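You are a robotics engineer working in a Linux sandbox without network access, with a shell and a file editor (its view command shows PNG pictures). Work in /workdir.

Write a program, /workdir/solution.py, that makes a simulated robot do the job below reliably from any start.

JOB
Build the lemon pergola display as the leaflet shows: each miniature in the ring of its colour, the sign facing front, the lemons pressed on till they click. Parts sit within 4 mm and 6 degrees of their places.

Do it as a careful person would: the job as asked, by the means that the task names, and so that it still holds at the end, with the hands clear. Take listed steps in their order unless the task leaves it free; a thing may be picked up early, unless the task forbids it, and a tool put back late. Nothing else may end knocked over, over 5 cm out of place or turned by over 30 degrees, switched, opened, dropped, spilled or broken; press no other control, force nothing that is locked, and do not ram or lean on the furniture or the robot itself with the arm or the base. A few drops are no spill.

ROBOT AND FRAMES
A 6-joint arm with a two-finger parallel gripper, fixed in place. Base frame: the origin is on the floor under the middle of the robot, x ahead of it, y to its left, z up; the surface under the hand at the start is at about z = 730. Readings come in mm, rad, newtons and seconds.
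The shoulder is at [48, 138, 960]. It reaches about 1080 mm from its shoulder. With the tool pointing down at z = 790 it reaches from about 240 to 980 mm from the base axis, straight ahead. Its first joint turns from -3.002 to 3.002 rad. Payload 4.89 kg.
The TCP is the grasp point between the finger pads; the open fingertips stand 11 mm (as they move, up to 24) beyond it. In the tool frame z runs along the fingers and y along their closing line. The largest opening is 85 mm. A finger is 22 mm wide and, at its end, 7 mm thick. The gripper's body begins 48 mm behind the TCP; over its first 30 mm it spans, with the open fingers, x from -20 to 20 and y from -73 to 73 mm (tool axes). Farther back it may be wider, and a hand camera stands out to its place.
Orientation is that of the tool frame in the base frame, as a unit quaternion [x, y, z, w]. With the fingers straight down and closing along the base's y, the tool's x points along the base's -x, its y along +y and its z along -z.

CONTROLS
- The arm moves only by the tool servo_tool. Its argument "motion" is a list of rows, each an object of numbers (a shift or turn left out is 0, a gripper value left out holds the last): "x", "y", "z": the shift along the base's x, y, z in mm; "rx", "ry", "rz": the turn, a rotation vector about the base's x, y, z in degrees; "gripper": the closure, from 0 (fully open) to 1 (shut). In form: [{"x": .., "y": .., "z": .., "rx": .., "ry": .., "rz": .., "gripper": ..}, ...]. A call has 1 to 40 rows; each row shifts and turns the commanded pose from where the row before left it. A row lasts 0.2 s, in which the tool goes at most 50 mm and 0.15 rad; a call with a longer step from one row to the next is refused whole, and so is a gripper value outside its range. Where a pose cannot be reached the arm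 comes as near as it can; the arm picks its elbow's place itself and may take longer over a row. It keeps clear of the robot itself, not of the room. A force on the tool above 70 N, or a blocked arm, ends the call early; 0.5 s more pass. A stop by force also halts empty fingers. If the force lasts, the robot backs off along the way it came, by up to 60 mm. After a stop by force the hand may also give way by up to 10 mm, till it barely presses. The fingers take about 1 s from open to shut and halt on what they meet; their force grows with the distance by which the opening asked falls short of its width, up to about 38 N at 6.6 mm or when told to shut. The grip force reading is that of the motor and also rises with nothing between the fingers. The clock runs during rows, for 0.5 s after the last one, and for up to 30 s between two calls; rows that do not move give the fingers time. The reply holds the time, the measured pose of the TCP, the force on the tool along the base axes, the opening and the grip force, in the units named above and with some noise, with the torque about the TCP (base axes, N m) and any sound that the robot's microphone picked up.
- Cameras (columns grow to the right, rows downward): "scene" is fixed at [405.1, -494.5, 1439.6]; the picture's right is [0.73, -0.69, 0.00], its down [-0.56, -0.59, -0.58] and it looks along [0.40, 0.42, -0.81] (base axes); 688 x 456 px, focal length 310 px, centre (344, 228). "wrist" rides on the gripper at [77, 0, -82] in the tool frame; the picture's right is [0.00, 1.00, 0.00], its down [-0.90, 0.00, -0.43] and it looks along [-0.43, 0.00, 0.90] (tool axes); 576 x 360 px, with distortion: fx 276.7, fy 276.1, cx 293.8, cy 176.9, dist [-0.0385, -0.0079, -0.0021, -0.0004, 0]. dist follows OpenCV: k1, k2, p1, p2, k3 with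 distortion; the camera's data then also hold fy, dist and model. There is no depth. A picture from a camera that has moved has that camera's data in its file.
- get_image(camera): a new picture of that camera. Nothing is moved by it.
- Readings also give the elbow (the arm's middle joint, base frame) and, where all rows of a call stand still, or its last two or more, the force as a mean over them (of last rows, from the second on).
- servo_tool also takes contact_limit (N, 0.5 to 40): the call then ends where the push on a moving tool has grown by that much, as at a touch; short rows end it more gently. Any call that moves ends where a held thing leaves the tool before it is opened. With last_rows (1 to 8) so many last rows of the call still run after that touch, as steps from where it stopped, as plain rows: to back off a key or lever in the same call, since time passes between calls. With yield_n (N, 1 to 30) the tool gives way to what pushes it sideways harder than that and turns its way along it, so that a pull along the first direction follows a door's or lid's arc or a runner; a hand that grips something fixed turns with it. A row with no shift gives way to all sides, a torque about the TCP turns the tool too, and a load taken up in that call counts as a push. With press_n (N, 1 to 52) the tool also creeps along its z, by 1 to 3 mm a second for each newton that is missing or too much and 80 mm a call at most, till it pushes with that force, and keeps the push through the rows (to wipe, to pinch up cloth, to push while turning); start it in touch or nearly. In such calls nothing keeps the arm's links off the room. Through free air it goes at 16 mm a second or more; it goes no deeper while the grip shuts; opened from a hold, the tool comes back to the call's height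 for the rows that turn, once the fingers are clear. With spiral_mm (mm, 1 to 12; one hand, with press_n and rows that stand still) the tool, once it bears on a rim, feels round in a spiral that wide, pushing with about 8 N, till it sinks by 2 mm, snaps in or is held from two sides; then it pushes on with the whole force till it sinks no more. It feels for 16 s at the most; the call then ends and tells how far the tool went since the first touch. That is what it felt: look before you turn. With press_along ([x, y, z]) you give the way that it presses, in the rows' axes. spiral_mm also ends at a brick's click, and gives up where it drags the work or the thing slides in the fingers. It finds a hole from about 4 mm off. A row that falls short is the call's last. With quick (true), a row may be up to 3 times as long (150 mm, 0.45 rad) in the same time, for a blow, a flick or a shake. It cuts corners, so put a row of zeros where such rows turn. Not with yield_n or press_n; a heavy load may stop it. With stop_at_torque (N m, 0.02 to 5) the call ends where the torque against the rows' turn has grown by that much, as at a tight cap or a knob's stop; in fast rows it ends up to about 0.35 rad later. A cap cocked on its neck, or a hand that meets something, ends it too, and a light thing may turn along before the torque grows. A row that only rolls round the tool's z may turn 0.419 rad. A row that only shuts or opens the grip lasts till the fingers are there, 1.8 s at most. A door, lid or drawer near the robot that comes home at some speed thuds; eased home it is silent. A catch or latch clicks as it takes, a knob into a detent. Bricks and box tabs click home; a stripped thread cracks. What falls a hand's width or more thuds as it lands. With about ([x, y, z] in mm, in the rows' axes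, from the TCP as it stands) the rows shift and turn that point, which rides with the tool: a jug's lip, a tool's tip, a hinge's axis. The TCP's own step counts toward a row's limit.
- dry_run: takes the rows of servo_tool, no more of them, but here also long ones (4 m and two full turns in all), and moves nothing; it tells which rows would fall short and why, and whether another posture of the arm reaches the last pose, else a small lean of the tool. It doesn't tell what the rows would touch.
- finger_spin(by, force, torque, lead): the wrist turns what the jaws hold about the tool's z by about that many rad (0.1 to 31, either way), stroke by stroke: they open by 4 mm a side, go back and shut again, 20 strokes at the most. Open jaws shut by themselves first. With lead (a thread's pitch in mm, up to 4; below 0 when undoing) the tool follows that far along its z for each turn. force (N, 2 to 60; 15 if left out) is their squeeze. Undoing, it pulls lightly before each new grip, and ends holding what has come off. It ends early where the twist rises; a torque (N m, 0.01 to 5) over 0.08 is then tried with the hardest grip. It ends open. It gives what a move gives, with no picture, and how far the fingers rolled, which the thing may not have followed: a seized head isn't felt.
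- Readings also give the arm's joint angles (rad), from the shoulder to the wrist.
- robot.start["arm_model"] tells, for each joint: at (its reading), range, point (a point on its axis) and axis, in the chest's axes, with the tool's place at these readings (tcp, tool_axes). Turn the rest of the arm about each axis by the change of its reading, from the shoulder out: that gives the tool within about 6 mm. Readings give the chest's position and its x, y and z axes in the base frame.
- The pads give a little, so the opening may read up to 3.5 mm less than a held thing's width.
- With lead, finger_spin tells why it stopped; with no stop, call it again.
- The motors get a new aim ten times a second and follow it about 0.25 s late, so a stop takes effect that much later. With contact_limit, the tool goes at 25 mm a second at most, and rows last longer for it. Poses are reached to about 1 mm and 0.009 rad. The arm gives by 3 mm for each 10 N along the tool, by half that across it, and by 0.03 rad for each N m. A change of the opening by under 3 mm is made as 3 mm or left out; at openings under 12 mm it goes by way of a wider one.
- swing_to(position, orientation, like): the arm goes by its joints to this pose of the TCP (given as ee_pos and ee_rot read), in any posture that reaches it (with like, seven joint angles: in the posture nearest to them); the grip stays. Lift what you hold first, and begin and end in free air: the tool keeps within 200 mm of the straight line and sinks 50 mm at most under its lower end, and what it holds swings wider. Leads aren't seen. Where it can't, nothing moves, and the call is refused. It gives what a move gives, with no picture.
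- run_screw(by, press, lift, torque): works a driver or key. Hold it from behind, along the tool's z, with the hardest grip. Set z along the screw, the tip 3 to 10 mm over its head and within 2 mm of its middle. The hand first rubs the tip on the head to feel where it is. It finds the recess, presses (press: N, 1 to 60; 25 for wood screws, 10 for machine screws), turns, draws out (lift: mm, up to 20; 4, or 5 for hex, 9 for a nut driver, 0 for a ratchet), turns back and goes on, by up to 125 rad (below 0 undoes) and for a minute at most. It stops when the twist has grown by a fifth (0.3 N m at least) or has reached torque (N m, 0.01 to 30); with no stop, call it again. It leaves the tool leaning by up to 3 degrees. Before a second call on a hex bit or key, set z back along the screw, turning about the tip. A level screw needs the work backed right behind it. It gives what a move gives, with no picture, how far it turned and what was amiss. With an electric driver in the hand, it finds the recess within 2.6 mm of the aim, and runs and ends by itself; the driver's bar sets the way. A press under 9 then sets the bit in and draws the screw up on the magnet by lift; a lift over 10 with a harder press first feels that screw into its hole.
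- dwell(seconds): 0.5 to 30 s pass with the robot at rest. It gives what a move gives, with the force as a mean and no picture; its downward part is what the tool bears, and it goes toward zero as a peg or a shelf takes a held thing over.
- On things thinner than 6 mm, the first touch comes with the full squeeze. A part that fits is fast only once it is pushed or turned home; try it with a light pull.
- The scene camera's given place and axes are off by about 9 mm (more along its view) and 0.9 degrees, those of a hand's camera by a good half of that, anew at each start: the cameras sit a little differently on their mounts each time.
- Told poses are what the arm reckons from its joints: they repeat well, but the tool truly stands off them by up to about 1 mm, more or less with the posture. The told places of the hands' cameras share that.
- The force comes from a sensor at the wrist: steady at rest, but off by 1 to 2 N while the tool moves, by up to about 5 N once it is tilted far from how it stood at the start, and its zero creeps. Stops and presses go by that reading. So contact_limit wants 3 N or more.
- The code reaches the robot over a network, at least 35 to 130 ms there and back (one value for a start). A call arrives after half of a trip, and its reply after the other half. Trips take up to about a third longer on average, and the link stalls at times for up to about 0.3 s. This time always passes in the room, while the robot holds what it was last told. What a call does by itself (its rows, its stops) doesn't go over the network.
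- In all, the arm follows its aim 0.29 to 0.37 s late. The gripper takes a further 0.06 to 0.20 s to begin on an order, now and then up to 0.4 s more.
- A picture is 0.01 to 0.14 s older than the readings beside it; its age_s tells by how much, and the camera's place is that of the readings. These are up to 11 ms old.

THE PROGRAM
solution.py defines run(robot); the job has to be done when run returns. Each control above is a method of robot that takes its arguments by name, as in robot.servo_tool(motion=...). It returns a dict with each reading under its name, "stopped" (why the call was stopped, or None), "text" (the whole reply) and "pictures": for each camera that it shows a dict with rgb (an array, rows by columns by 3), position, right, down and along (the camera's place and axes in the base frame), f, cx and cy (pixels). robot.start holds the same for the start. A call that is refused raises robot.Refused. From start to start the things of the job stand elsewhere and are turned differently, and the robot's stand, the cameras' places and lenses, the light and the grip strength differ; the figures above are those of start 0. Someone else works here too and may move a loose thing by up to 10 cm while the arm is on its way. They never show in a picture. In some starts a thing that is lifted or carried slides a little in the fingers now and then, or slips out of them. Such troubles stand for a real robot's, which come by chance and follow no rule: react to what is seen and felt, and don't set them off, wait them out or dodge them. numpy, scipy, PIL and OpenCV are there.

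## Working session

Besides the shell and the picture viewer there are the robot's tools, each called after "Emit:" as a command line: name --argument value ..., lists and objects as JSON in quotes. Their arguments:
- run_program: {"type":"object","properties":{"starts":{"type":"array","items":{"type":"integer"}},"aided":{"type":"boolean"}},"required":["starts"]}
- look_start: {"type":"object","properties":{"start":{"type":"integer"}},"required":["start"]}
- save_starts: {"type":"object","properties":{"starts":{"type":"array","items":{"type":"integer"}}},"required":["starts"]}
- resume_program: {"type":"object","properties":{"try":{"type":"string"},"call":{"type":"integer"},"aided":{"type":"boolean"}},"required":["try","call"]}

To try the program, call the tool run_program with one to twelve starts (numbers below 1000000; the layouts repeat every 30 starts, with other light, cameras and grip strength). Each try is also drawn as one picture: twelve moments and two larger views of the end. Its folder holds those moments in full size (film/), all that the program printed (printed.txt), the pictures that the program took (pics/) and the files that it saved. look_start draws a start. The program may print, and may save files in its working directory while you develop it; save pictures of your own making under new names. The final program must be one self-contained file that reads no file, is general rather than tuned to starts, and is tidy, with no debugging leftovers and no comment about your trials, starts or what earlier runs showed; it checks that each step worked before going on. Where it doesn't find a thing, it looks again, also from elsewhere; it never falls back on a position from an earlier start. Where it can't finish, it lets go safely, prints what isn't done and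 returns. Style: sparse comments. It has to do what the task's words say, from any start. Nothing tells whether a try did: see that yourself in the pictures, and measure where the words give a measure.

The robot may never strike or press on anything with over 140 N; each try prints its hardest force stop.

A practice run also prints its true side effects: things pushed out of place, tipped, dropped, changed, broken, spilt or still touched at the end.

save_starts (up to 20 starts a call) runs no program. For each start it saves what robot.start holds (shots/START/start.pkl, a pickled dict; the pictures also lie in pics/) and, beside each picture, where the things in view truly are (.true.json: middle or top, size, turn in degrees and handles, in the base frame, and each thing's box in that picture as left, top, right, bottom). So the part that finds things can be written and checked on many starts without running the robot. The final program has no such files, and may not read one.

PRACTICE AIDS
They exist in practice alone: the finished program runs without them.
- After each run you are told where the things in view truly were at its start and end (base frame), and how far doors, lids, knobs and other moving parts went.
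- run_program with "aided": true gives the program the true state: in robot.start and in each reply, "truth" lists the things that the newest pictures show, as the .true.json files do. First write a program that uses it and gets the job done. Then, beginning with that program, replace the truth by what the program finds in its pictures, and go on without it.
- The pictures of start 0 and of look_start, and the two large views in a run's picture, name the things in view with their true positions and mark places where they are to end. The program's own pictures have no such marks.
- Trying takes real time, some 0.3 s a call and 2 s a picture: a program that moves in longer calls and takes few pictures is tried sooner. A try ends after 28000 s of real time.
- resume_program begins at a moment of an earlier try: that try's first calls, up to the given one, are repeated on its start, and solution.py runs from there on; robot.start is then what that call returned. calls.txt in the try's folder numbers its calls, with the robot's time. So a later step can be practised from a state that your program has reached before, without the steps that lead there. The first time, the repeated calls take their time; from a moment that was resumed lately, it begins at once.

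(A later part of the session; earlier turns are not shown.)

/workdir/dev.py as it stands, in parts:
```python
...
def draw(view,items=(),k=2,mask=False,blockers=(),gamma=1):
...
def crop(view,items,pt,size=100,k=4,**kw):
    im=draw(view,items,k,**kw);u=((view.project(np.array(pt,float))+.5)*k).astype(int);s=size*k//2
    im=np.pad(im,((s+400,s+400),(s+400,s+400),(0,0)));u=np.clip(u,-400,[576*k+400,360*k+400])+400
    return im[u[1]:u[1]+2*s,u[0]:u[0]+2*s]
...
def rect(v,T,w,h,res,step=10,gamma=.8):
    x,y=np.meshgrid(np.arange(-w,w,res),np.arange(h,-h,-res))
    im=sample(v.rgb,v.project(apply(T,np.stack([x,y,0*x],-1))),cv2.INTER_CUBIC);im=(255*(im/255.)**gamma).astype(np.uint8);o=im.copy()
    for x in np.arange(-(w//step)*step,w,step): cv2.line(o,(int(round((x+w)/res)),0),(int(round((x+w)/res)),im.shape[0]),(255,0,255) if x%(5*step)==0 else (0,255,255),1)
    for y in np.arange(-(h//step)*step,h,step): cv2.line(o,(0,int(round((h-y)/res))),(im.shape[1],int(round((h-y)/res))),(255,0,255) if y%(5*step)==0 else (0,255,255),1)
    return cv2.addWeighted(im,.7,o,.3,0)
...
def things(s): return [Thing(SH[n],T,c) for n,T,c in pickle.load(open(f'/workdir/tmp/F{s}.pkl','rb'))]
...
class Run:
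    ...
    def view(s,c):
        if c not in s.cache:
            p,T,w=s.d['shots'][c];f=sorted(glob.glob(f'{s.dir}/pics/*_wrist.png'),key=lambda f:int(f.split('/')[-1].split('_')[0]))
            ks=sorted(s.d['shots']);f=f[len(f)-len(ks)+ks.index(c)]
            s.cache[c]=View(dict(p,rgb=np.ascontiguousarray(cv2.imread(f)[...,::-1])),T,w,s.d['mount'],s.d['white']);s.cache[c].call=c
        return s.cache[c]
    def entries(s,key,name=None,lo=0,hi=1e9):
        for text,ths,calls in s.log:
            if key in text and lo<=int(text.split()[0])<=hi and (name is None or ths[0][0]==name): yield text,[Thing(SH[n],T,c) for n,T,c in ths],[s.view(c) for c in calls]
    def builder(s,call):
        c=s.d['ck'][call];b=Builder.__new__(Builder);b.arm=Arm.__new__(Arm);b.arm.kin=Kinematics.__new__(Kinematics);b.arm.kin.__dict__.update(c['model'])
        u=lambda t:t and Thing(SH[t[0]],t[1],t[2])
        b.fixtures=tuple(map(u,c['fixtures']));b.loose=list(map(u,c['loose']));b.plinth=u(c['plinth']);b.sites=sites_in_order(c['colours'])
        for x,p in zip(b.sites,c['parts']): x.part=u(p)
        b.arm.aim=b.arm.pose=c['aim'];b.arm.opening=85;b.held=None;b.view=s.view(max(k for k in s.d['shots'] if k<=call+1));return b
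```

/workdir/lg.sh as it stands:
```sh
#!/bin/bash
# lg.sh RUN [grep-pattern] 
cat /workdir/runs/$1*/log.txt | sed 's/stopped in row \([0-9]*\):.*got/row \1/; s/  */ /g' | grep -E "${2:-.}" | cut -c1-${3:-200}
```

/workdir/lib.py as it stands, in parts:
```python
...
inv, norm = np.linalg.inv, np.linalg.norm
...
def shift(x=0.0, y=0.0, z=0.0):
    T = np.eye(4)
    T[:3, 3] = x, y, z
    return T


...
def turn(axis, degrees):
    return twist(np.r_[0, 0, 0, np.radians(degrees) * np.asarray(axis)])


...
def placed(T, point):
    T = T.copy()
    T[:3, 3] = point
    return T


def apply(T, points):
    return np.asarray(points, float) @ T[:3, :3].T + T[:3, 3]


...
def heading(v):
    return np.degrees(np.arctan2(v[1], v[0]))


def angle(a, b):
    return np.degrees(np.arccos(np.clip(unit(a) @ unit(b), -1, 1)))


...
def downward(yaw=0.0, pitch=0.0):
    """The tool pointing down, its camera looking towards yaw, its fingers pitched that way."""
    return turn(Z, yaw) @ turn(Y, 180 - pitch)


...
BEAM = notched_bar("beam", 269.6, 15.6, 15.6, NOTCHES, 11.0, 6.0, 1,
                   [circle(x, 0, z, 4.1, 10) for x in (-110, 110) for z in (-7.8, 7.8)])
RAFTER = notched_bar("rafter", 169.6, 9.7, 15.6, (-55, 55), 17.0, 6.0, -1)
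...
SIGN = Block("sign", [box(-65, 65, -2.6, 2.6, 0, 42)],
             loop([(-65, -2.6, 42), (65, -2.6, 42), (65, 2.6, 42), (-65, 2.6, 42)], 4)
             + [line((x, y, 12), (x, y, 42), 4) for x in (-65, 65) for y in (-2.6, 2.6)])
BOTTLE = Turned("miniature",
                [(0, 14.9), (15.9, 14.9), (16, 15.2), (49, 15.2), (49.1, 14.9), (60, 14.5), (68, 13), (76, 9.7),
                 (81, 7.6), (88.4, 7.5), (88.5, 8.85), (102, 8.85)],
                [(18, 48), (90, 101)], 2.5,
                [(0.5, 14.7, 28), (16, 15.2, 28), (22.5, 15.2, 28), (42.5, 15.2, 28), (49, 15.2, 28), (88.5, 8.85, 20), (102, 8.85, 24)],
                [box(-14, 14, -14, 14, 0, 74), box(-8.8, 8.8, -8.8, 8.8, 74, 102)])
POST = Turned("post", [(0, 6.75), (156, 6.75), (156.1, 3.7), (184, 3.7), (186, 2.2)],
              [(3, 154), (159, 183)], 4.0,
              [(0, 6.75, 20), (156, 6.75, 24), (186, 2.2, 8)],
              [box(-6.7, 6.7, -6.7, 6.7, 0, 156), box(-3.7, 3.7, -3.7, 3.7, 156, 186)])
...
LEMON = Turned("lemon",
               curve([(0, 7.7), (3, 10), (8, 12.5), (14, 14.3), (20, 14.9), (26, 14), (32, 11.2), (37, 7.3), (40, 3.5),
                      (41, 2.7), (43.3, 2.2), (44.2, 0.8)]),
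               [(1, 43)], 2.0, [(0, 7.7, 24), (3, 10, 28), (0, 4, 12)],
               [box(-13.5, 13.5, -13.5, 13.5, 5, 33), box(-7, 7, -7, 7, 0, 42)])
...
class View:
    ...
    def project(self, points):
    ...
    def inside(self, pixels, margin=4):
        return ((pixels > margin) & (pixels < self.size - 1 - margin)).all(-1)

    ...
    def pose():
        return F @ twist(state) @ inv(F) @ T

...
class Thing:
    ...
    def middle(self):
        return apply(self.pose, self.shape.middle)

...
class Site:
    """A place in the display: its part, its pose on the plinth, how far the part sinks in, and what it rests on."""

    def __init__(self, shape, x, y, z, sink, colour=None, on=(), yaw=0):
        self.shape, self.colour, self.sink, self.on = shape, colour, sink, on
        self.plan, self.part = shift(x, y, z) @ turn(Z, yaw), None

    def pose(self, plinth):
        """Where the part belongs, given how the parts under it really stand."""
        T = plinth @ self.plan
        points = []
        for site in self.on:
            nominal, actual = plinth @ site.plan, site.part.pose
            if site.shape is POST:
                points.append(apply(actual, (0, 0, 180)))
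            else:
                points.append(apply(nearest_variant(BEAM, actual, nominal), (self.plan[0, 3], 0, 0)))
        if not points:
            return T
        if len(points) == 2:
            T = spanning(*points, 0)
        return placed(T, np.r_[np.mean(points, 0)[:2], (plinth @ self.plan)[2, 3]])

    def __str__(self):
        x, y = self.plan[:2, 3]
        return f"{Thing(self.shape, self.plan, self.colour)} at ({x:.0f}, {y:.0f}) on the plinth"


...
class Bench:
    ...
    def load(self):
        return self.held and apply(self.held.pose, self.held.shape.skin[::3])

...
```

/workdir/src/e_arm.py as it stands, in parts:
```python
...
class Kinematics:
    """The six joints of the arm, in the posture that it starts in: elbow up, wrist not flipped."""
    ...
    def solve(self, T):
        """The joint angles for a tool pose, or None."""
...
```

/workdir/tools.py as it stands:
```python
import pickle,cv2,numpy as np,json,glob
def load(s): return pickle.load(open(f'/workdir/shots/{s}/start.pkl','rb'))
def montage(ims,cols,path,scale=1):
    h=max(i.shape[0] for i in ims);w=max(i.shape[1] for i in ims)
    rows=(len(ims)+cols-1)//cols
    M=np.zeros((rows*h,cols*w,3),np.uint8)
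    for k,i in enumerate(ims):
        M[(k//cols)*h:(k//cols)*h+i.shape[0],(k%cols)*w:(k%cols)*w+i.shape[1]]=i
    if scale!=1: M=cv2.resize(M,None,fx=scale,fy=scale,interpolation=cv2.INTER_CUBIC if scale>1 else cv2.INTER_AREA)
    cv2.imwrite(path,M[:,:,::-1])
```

```bash
cd /workdir && ./lg.sh 011 | grep -v -E "creep|plinth \[|hover|at part|checkpoint|lifted" | awk '$1>95' | cut -c1-150
```

```text
 98 156.5 in hand [0.2 0.1 0.5] [0.1 -0.4 -0.0] merit 0.64
 100 160.8 lowered high -1.37 [0.0 -0.3] [0.1 -0.8 0.2] [0.1 -0.1 0.0]
 101 162.5 pushed 20 high -1.77 [0.7 -0.6] [0.0 -1.0 0.5] [0.1 -0.1 0.0]
 102 164.8 pushed 32 high -7.37 [1.8 -1.4] [0.7 -2.5 2.2] [-0.1 -0.2 0.0]
 111 177.8 inspect blue miniature [738.3 222.0 788.6] [0.2 0.3 -0.9] tilt 0.15 merit 0.64
 111 177.8 plan 0.28 tilts 0.15 0.00 open 32 [-0.0 0.0 105.7]
 116 188.9 shut 17.70 [-0.6 -1.2 -0.3] [[-0.2 -1.0 0.6] [1.3 -3.0 -0.0]]
 119 197.0 in hand [-0.6 0.1 1.5] [-0.2 0.2 0.0] merit 0.70
 122 200.0 in hand [-0.3 0.1 -0.1] [-0.1 -0.2 -0.0] merit 0.65
 125 205.0 lowered high -1.24 [0.3 0.2] [0.0 -0.6 0.0] [0.1 0.0 0.0]
 126 206.7 pushed 20 high -1.64 [0.8 -0.8] [0.3 -0.8 0.4] [0.0 -0.1 0.0]
 127 209.2 pushed 32 high -6.74 [1.7 -1.1] [0.6 -1.1 1.0] [-0.0 -0.1 -0.0]
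 136 228.4 inspect red miniature [724.9 278.5 788.6] [0.3 -0.2 -1.0] tilt 0.18 merit 0.60
 136 228.4 plan 0.26 tilts 0.18 0.00 open 32 [-0.0 0.0 105.7]
 141 239.1 shut 17.70 [-0.1 -0.9 -0.3] [[-0.1 -0.2 0.7] [-6.1 -5.5 -1.2]]
 144 248.0 in hand [-1.0 0.1 1.4] [-0.3 -0.4 -0.0] merit 0.62
 147 251.1 in hand [0.3 0.2 -0.6] [-0.2 -0.1 -0.0] merit 0.62
 149 255.2 lowered high -1.02 [-0.2 -0.4] [-0.5 -0.9 0.3] [0.1 -0.1 0.0]
 150 256.9 pushed 20 high -1.02 [0.7 -0.6] [0.0 -1.1 0.9] [0.1 -0.1 -0.0]
 151 259.4 pushed 32 high -6.42 [0.7 -1.0] [0.7 -1.9 1.4] [0.1 -0.1 -0.0]
 160 273.4 inspect sign [665.2 -517.9 753.2] [3.8 0.3 -1.3] tilt 0.24 merit 0.57
 160 273.4 plan 7.37 tilts 0.24 0.00 open 12 [0.0 -0.0 53.7]
 165 284.2 shut 4.80 [-0.1 -1.9 -0.4] [[-0.3 -0.5 1.3] [6.6 -3.8 1.9]]
 168 292.5 in hand [-0.3 -0.1 -0.4] [-0.0 -1.1 -0.0] merit 0.78
 171 295.5 in hand [0.1 0.1 0.1] [0.0 0.2 0.0] merit 0.74
 173 299.3 lowered high 2.82 [0.2 0.0] [0.1 -0.9 -0.6] [0.1 0.0 0.0]
 174 301.1 pushed 20 high -0.78 [0.1 1.1] [-0.9 -0.9 1.0] [0.1 -0.1 -0.0]
 175 303.4 pushed 32 high -6.08 [-0.1 -0.2] [-0.7 -1.1 -0.1] [0.1 -0.1 -0.0]
 184 320.5 inspect post [820.3 119.8 831.8] [0.3 -0.2 0.3] tilt 0.06 merit 0.65
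 184 320.5 plan 0.28 tilts 0.06 0.00 open 28 [-0.0 0.0 145.8]
 189 333.2 shut 14.10 [0.0 -1.8 -0.2] [[0.0 0.1 0.3] [-5.1 2.1 2.0]]
 192 340.3 in hand [-0.3 -0.1 0.1] [-0.1 -0.1 -0.0] merit 0.82
 195 343.3 in hand [-0.6 0.1 1.4] [-0.1 1.2 0.0] merit 0.82
 200 351.7 lowered high -2.86 [-0.1 -0.2] [0.3 -0.3 0.5] [0.1 0.1 0.0]
 201 354.0 pushed 20 high -12.46 [0.8 -0.7] [0.3 -1.1 0.1] [0.1 -0.1 0.0]
 202 356.1 pushed 32 high -12.66 [1.0 -0.5] [0.0 -0.8 2.1] [0.1 -0.1 0.0]
 211 370.0 inspect post [819.8 323.6 831.6] [0.3 -0.1 -0.0] tilt 0.43 merit 0.78
 211 370.0 plan 0.23 tilts 0.43 0.00 open 28 [-0.0 0.0 145.8]
 216 385.2 shut 13.50 [0.0 -0.7 -0.1] [[0.8 -0.3 0.4] [3.3 0.8 1.1]]
 219 394.1 in hand [-1.0 0.1 1.4] [-0.1 -0.1 0.0] merit 0.74
 222 397.6 in hand [-0.5 -0.2 1.6] [0.1 1.5 -0.0] merit 0.77
 225 401.6 lowered high 17.85 [0.1 0.1] [-0.4 -0.9 1.8] [0.2 0.1 0.0]
 226 404.6 pushed 20 high -3.75 [1.6 -1.1] [-0.4 -0.3 17.1] [0.2 0.2 0.0]
 227 407.3 pushed 32 high -14.05 [2.1 -1.1] [0.8 -1.7 4.1] [0.0 -0.1 0.0]
 236 421.4 inspect post [820.1 255.9 831.2] [0.4 0.1 -0.4] tilt 0.05 merit 0.77
 236 421.4 plan 0.24 tilts 0.05 0.00 open 28 [-0.0 0.0 145.8]
 241 436.4 shut 13.50 [0.4 -0.8 0.5] [[0.3 -0.5 0.1] [1.4 2.4 -3.2]]
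 244 443.5 in hand [-0.2 0.1 -0.2] [-0.0 -0.3 0.0] merit 0.80
 247 447.0 in hand [-0.3 -0.0 1.0] [-0.0 1.3 0.0] merit 0.78
 250 453.6 lowered high -2.24 [0.1 -0.0] [0.8 -0.8 -0.8] [0.1 0.1 0.0]
 251 455.3 pushed 20 high -2.04 [1.2 -0.3] [1.1 -0.9 0.6] [0.1 0.1 0.0]
 252 458.2 pushed 32 high -11.04 [2.3 -1.0] [0.0 -0.5 4.6] [0.1 -0.1 0.0]
 261 471.1 inspect post [819.8 187.6 831.4] [-0.0 -0.3 0.1] tilt 0.17 merit 0.64
 261 471.1 plan 0.20 tilts 0.17 0.00 open 28 [-0.0 0.0 145.8]
 266 482.6 shut 13.50 [0.5 -0.9 0.9] [[0.3 0.2 0.0] [4.4 1.2 5.0]]
 269 490.0 in hand [-0.1 0.0 0.1] [0.1 -0.3 0.0] merit 0.80
 272 493.4 in hand [-0.7 -0.1 1.9] [0.0 1.7 -0.0] merit 0.79
 277 498.9 lowered high 18.96 [0.4 -0.2] [0.5 -0.9 -0.1] [0.1 0.1 0.0]
 280 501.9 in hand [-1.3 0.1 1.8] [-0.1 1.0 0.0] merit 0.68
 282 505.1 lowered high 17.02 [-0.1 0.3] [0.8 -0.8 0.2] [0.1 0.1 0.0]
 283 506.9 pushed 20 high 16.72 [0.7 -0.3] [0.4 -0.6 0.2] [0.1 0.1 0.0]
 284 509.9 pushed 32 high -5.18 [0.8 -0.3] [-0.9 0.4 16.6] [0.2 0.2 0.0]
 293 519.9 inspect beam [803.5 -414.6 753.3] [-0.0 0.1 -0.4] tilt 0.68 merit 0.74
 293 519.9 plan 0.31 tilts 0.68 0.00 open 30 [-0.0 0.0 19.1]
 298 529.2 shut 15.90 [-0.1 -1.1 0.2] [[-0.0 -0.0 0.5] [-5.6 3.2 5.9]]
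 301 540.0 in hand [-0.0 0.2 -0.8] [-0.0 0.2 0.1] merit 0.77
 301 540.0 under [0.0 0.0 0.0] [0.00 0]
 301 540.0 under [0.0 0.0 0.0] [0.00 0]
 304 542.4 in hand [0.0 -0.2 0.0] [-0.0 0.2 -0.1] merit 0.79
 304 542.4 under [0.0 0.0 0.0] [0.00 0]
 304 542.4 under [0.0 0.0 0.0] [0.00 0]
 306 549.4 lowered high 0.04 [0.2 -0.3] [0.1 -0.4 0.3] [0.0 0.0 0.0]
 307 551.2 pushed 20 high -0.86 [1.3 -0.6] [-0.4 -0.2 -0.6] [0.0 -0.1 0.0]
 308 554.2 pushed 32 high -21.16 [1.2 -0.7] [-0.5 -1.2 21.4] [0.2 0.1 -0.0]
 317 566.7 inspect beam [901.2 -456.5 743.1] [0.3 0.3 0.0] tilt 4.06 merit 0.70
 317 566.7 CRASH Traceback (most recent call last):
 File "solution.py", line 1595, in run
 _run(robot)
 ~~~~^^^^^^^
 File "solution.py", line 1528, in run
 builder.build()
 ~~~~~~~~~~~~~^^
 File "solution.py", line 1508, in build
 self.fill(site)
 ~~~~~~~~~^^^^^^
 File "solution.py", line 1484, in fill
 raise Trouble(f"the {thing} can't be taken")
<run_path>.Trouble: the beam can't be taken
```

View /workdir/runs/011_start2/film.png

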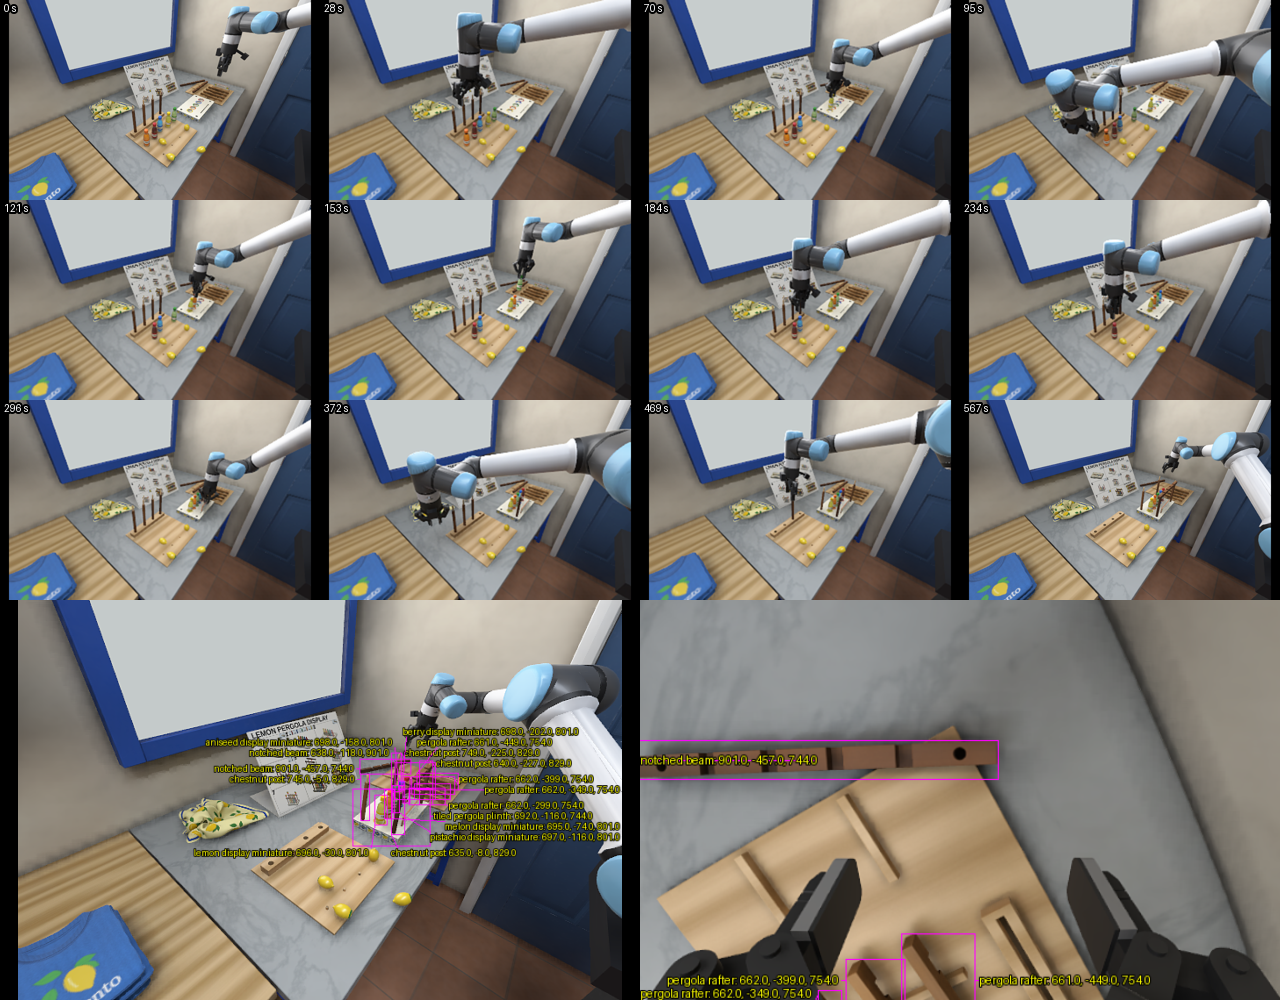

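```bash
cd /workdir && ./lg.sh 011 "confirm|lifted" | sed 's/on the plinth//' | cut -c1-120; ./lg.sh 011 "pushed|lowered" | head -6;  cat > t9.py <<'EOF'
from dev import *
import sys
r=Run(sys.argv[1]);size=int(sys.argv[2]);k=int(sys.argv[3]);pt0=eval(sys.argv[4])
ims=[];ims2=[]
for c in map(int,sys.argv[5:]):
    items=[]
    for text,ths,vs in r.entries('',None,c,c):
        items+=[(t.shape,t.pose) for t in ths]
    v=r.view(c)
    pt=apply(items[0][1],pt0)
    ims+=[crop(v,[],pt,size,k,gamma=.7)];ims2+=[crop(v,items,pt,size,k,gamma=.7)]
montage(ims+ims2,len(ims),'tmp/a.png')
EOF
python3 t9.py 011 60 6 "(0,0,30)" 192 195 272
```

```text
 39 62.6 lifted 17.10 [0.2 -0.5 -1.9]
 56 89.1 confirm yellow miniature at (-86, 5)  [0.9 1.2 -1.9] [-0.0 -0.2 -0.0] 0.57
 66 107.8 lifted 17.70 [-0.3 -0.5 -1.0]
 83 133.2 confirm orange miniature at (-43, 5)  [0.7 -0.5 -0.3] [-0.0 -0.4 -0.0] 0.56
 93 148.6 lifted 17.70 [-0.3 -0.8 -1.4]
 107 170.1 confirm green miniature at (0, 5)  [-0.6 0.2 -0.6] [-0.4 -1.0 -0.0] 0.63
 117 191.1 lifted 17.70 [0.3 -0.8 -0.9]
 132 214.4 confirm blue miniature at (43, 5)  [-1.0 -0.1 -0.1] [-0.1 -0.5 -0.0] 0.62
 142 241.3 lifted 17.70 [-0.6 -0.6 -1.8]
 156 264.6 confirm red miniature at (86, 5)  [-0.1 -1.1 0.0] [-0.3 -0.3 -0.0] 0.61
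 166 286.4 lifted 4.80 [-0.2 -0.7 -1.1]
 180 314.4 confirm sign at (0, -60)  [4.2 -0.1 3.2] [-0.6 -0.1 -0.4] 0.52
 190 335.4 lifted 14.10 [-0.2 -1.3 -0.6]
 207 362.2 confirm post at (-110, -55)  [0.2 -0.0 -14.2] [0.0 -0.1 -0.0] 0.68
 217 387.5 lifted 13.50 [0.5 -1.0 -0.3]
 232 413.4 confirm post at (110, -55)  [-0.2 -0.3 -16.4] [-0.0 -0.3 -0.0] 0.66
 242 438.7 lifted 13.50 [0.1 -1.5 -0.6]
 257 464.7 confirm post at (-110, 55)  [-0.1 -1.4 -1.0] [0.3 -0.1 -0.0] 0.80
 267 484.8 lifted 13.50 [0.0 -0.7 -0.2]
 289 515.8 confirm post at (110, 55)  [-0.1 -0.1 -1.0] [-0.0 -0.0 -0.0] 0.80
 299 531.5 lifted 15.90 [0.0 -1.2 -0.5]
 313 560.7 confirm beam at (0, -55)  [0.8 -1.2 -18.4] [-1.0 3.9 0.2] 0.46
 49 78.6 lowered high 3.43 [0.2 0.2] [0.5 -1.0 0.4] [0.1 0.1 0.0]
 50 80.8 pushed 20 high -1.97 [2.4 -0.1] [-0.2 -0.9 0.9] [0.1 -0.0 0.0]
 51 83.1 pushed 32 high -6.07 [2.4 -0.1] [-0.7 -0.7 1.1] [0.1 -0.1 -0.0]
 76 123.9 lowered high -2.34 [0.2 0.3] [0.1 -0.8 -0.3] [0.1 0.0 0.0]
 77 125.7 pushed 20 high -2.54 [0.9 0.9] [0.4 -0.5 0.0] [0.1 0.0 0.0]
 78 127.9 pushed 32 high -7.24 [1.0 0.9] [0.0 0.0 1.1] [0.1 -0.1 0.0]
```

View /workdir/tmp/a.png

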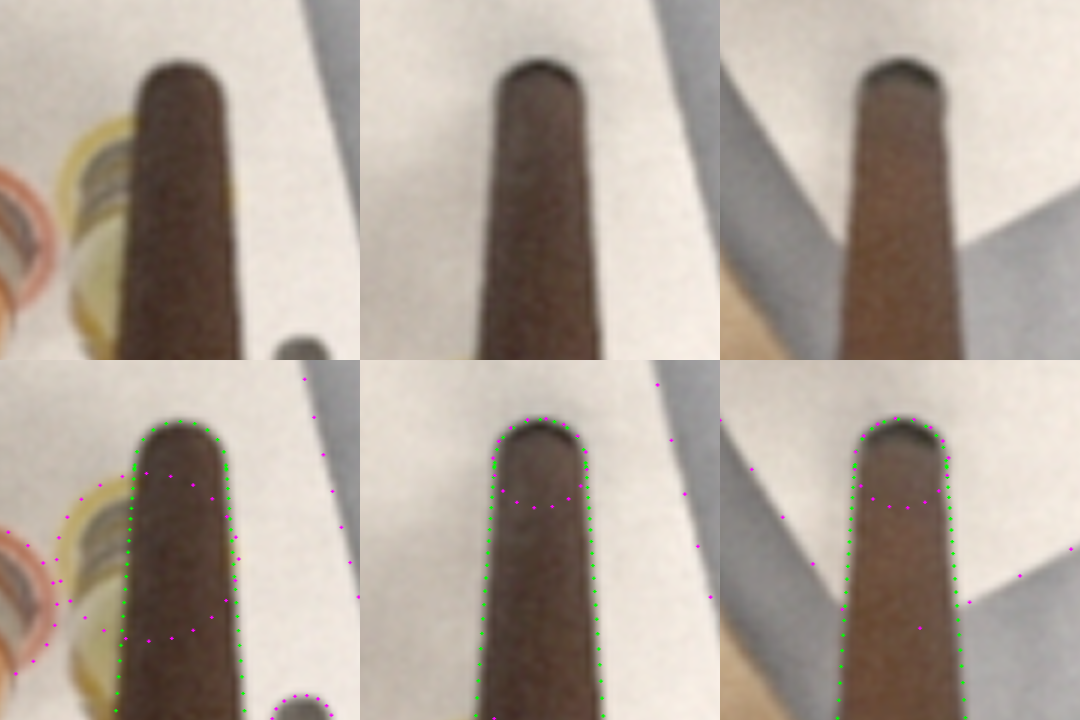

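```bash
cd /workdir && cat > t10.py <<'EOF'
from dev import *
for s in range(10):
    st=load(s);k=Kinematics(st)
    ths=things(s)
    print('start',s,'shoulder',k.base.round(), 'arm',round(k.upper),round(k.fore),round(k.aside),round(k.wrist),round(k.hand))
    for t in ths:
        if t.shape not in (BEAM,RAFTER,SIGN,LEMON,POST,BOTTLE): continue
        p=t.middle+[0,0,8];h=heading(p-k.base);d=norm((p-k.base)[:2])
        tilt=next((a for a in range(0,90,2) if k.solve(placed(downward(h,a),p)) is not None),None)
        up=angle(t.pose[:3,2],Z)
        odd=t.shape in (BEAM,RAFTER) and (up>2 or abs(t.middle[2]-754)>2)
        if tilt or odd: print('   ',t,t.middle.round(),'d',round(d),'tilt',tilt,'axis-vs-radial',round((heading(t.pose[:,0])-h)%180),'up',round(up))
EOF
python3 t10.py
```

```text
start 0 shoulder [ 60.   0. 960.] arm 425 392 134 100 242
    rafter [ 841. -352.  735.] d 857 tilt 0 axis-vs-radial 100 up 2
    rafter [ 597. -344.  754.] d 638 tilt 0 axis-vs-radial 32 up 3
start 1 shoulder [ 60.   0. 960.] arm 425 392 134 100 242
    beam [ 873. -457.  737.] d 933 tilt 4 axis-vs-radial 101 up 2
    rafter [ 589. -313.  753.] d 615 tilt 0 axis-vs-radial 32 up 3
start 2 shoulder [ 60.  -0. 960.] arm 425 392 134 100 242
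    beam [ 901. -456.  744.] d 956 tilt 10 axis-vs-radial 91 up 4
start 3 shoulder [ 60.  -0. 960.] arm 425 392 134 100 242
    beam [ 908. -481.  754.] d 975 tilt 14 axis-vs-radial 117 up 1
    beam [ 860. -479.  755.] d 932 tilt 4 axis-vs-radial 118 up 1
    rafter [ 723. -306.  735.] d 730 tilt 0 axis-vs-radial 22 up 92
    sign [ 841. -530.  757.] d 944 tilt 6 axis-vs-radial 124 up 7
start 4 shoulder [ 60.   0. 960.] arm 425 392 134 100 242
    beam [ 886. -363.  739.] d 903 tilt 0 axis-vs-radial 107 up 98
start 5 shoulder [ 60.  -0. 960.] arm 425 392 134 100 242
    beam [ 838. -306.  743.] d 836 tilt 0 axis-vs-radial 79 up 3
    rafter [ 712. -247.  747.] d 697 tilt 0 axis-vs-radial 108 up 2
start 6 shoulder [ 60.   0. 960.] arm 425 392 134 100 242
    beam [ 866. -425.  747.] d 911 tilt 0 axis-vs-radial 134 up 4
    rafter [ 643. -552.  739.] d 803 tilt 0 axis-vs-radial 43 up 2
    rafter [ 590. -272.  750.] d 596 tilt 0 axis-vs-radial 6 up 7
    rafter [ 590. -433.  746.] d 685 tilt 0 axis-vs-radial 38 up 3
start 7 shoulder [ 60.   0. 960.] arm 425 392 134 100 242
    beam [ 997. -494.  737.] d 1059 tilt 50 axis-vs-radial 120 up 1
    beam [ 880. -484.  753.] d 952 tilt 8 axis-vs-radial 118 up 0
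    rafter [ 702. -459.  753.] d 789 tilt 0 axis-vs-radial 17 up 7
start 8 shoulder [ 60.  -0. 960.] arm 425 392 134 100 242
    rafter [ 569. -400.  744.] d 647 tilt 0 axis-vs-radial 39 up 89
start 9 shoulder [ 60.  -0. 960.] arm 425 392 134 100 242
    beam [ 898. -308.  738.] d 893 tilt 0 axis-vs-radial 110 up 1
```

```bash
cd /workdir && cat > solution.py <<'EOF'
def run(robot):
    r=robot.get_image(camera='wrist')
    for t in r['truth']:
        if 'sign' in t['name'] or 'plinth' in t['name'] or 'lemon' in t['name']: print(t)
EOF
cat > t11.py <<'EOF'
from dev import *
r=Run('011')
ims=[]
for text,ths,vs in list(r.entries('inspect','sign'))+list(r.entries('confirm','sign')):
    for v in vs:
        ims.append(crop(v,[(t.shape,t.pose) for t in ths],ths[0].middle,220,3,gamma=.8)[130:-130])
montage(ims,2,'tmp/a.png')
EOF
python3 t11.py
```

```text
(no output)
```

Emit:
resume_program --try "011_start2" --call 180 --aided true

```text
start 2: the program ran to its end; ended at 315 s after 1 calls; force stops 0; side effects: none; picture: runs/012_start2/film.png
truly, at the start (base frame, mm): tiled pergola plinth middle [692.0, -116.0, 744.0], turned -89.0 degrees; chestnut post middle [820.0, 324.0, 831.0], turned -90.0 degrees; chestnut post middle [820.0, 256.0, 831.0], turned -90.0 degrees; chestnut post middle [820.0, 188.0, 831.0], turned -90.0 degrees; chestnut post middle [820.0, 120.0, 831.0], turned -90.0 degrees; notched beam middle [901.0, -457.0, 744.0], turned -117.0 degrees; notched beam middle [803.0, -415.0, 754.0], turned -90.0 degrees; pergola rafter middle [662.0, -299.0, 754.0], turned -90.0 degrees; pergola rafter middle [662.0, -349.0, 754.0], turned -90.0 degrees; pergola rafter middle [662.0, -399.0, 754.0], turned -90.0 degrees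; pergola rafter middle [661.0, -449.0, 754.0], turned -90.0 degrees; lemon display miniature middle [725.0, 165.0, 789.0], turned -77.0 degrees; melon display miniature middle [725.0, 336.0, 789.0], turned -110.0 degrees; pistachio display miniature middle [725.0, 108.0, 789.0], turned -66.0 degrees; aniseed display miniature middle [738.0, 222.0, 789.0], turned -157.0 degrees; berry display miniature middle [725.0, 279.0, 789.0], turned -99.0 degrees
truly, at the end (base frame, mm): tiled pergola plinth middle [692.0, -116.0, 744.0], turned -89.0 degrees; chestnut post middle [820.0, 324.0, 831.0], turned -90.0 degrees; chestnut post middle [820.0, 256.0, 831.0], turned -90.0 degrees; chestnut post middle [820.0, 188.0, 831.0], turned -90.0 degrees; chestnut post middle [820.0, 120.0, 831.0], turned -90.0 degrees; notched beam middle [901.0, -457.0, 744.0], turned -117.0 degrees; notched beam middle [803.0, -415.0, 754.0], turned -90.0 degrees; pergola rafter middle [662.0, -299.0, 754.0], turned -90.0 degrees; pergola rafter middle [662.0, -349.0, 754.0], turned -90.0 degrees; pergola rafter middle [662.0, -399.0, 754.0], turned -90.0 degrees; pergola rafter middle [661.0, -449.0, 754.0], turned -90.0 degrees; lemon display miniature middle [696.0, -30.0, 801.0], turned -90.0 degrees; melon display miniature middle [695.0, -74.0, 801.0], turned -80.0 degrees; pistachio display miniature middle [697.0, -116.0, 801.0], turned -110.0 degrees; aniseed display miniature middle [698.0, -158.0, 801.0], turned 159.0 degrees; berry display miniature middle [698.0, -202.0, 801.0], turned -150.0 degrees
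{'name': 'tiled pergola plinth', 'centre': [692.0, -116.0, 744.0], 'size': [260.0, 160.0, 28.0], 'yaw': -89.0, 'tilt': 0, 'foot_top_z': [730.0, 758.0]}
{'name': 'lemon display miniature', 'centre': [696.0, -30.0, 801.0], 'size': [30.0, 30.0, 102.0], 'yaw': -90.0, 'tilt': 0, 'foot_top_z': [750.0, 852.0]}
```

View /workdir/tmp/a.png

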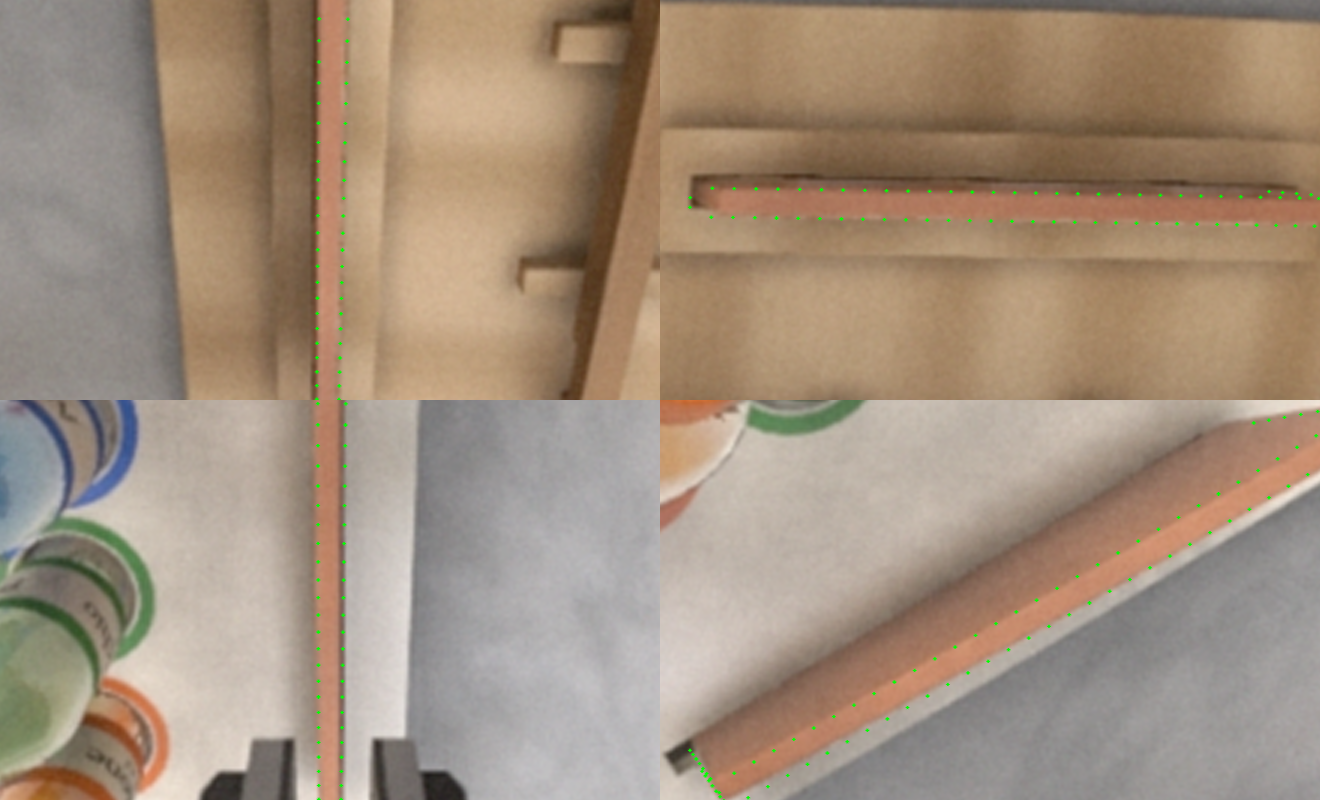

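```bash
cd /workdir && cat > t11.py <<'EOF'
from dev import *
names=set()
for s in range(10):
    for x in pickle.load(open(f'/workdir/runs/006_start{s}/shots.pkl','rb')):
        for t in x.get('truth',[]): names.add((t['name'],tuple(t['size'])))
print(names)
r=Run('011')
P=r.builder(max(r.d['ck'])).plinth.pose
S=P@shift(0,-60,0)
out=[]
for c in sorted(r.d['shots']):
    if c<177: continue
    v=r.view(c);e=apply(inv(S),v.eye)
    pts=apply(S,[(-70,0,0),(70,0,0),(-70,0,35),(70,0,35)])
    if v.inside(v.project(pts)).all(): out.append((abs(e[1])/norm(e)**2,c,e))
out.sort(key=lambda o:-o[0])
front=[o for o in out if o[2][1]<0][:2];back=[o for o in out if o[2][1]>0][:1]
print([(c,e.round()) for _,c,e in front+back])
ims=[rect(r.view(c),S@shift(0,2.5*np.sign(e[1]),20)@turn(X,90),80,25,0.125) for _,c,e in front+back]
montage(ims,1,'tmp/a.png',0.8)
EOF
python3 t11.py
```

```text
{('melon display miniature', (30.0, 30.0, 102.0)), ('notched beam', (270.0, 16.0, 16.0)), ('pistachio display miniature', (30.0, 30.0, 102.0)), ('chestnut post', (14.0, 14.0, 186.0)), ('pergola sign', (130.0, 5.0, 42.0)), ('aniseed display miniature', (30.0, 30.0, 102.0)), ('tiled pergola plinth', (260.0, 160.0, 28.0)), ('pergola rafter', (10.0, 170.0, 16.0)), ('lemon display miniature', (30.0, 30.0, 102.0)), ('berry display miniature', (30.0, 30.0, 102.0))}
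[(222, array([ 71., -66., 241.])), (195, array([-131.,  -73.,  240.])), (180, array([-67.,  51., 175.]))]
```

View /workdir/tmp/a.png

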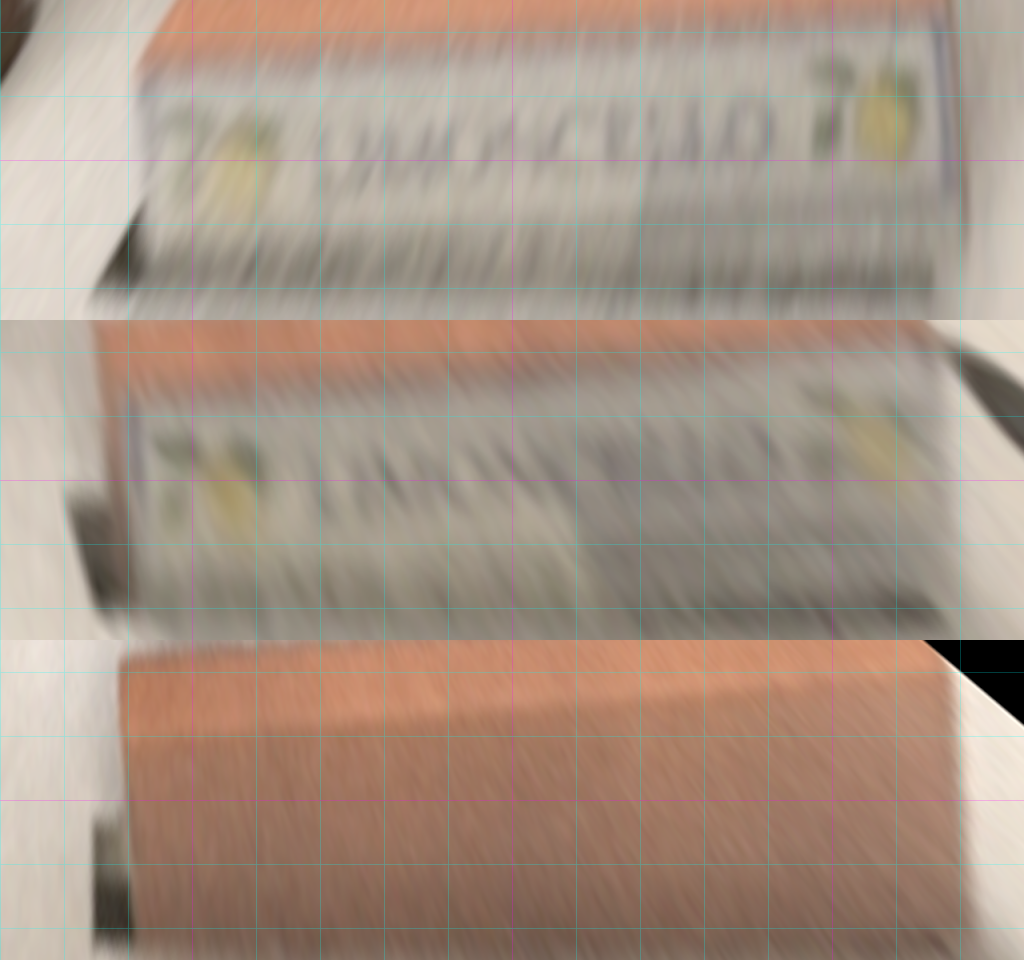

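```bash
cd /workdir && cat > t11.py <<'EOF'
from dev import *
r=Run('011')
ims=[]
for text,ths,vs in list(r.entries('inspect','sign'))+list(r.entries('hover','sign'))+list(r.entries('in hand','sign'))[:1]:
    for v in vs:
        ims.append(draw(v,[(t.shape,t.pose) for t in ths],2,gamma=.8))
montage(ims,2,'tmp/a.png',.62)
EOF
python3 t11.py
```

```text
(no output)
```

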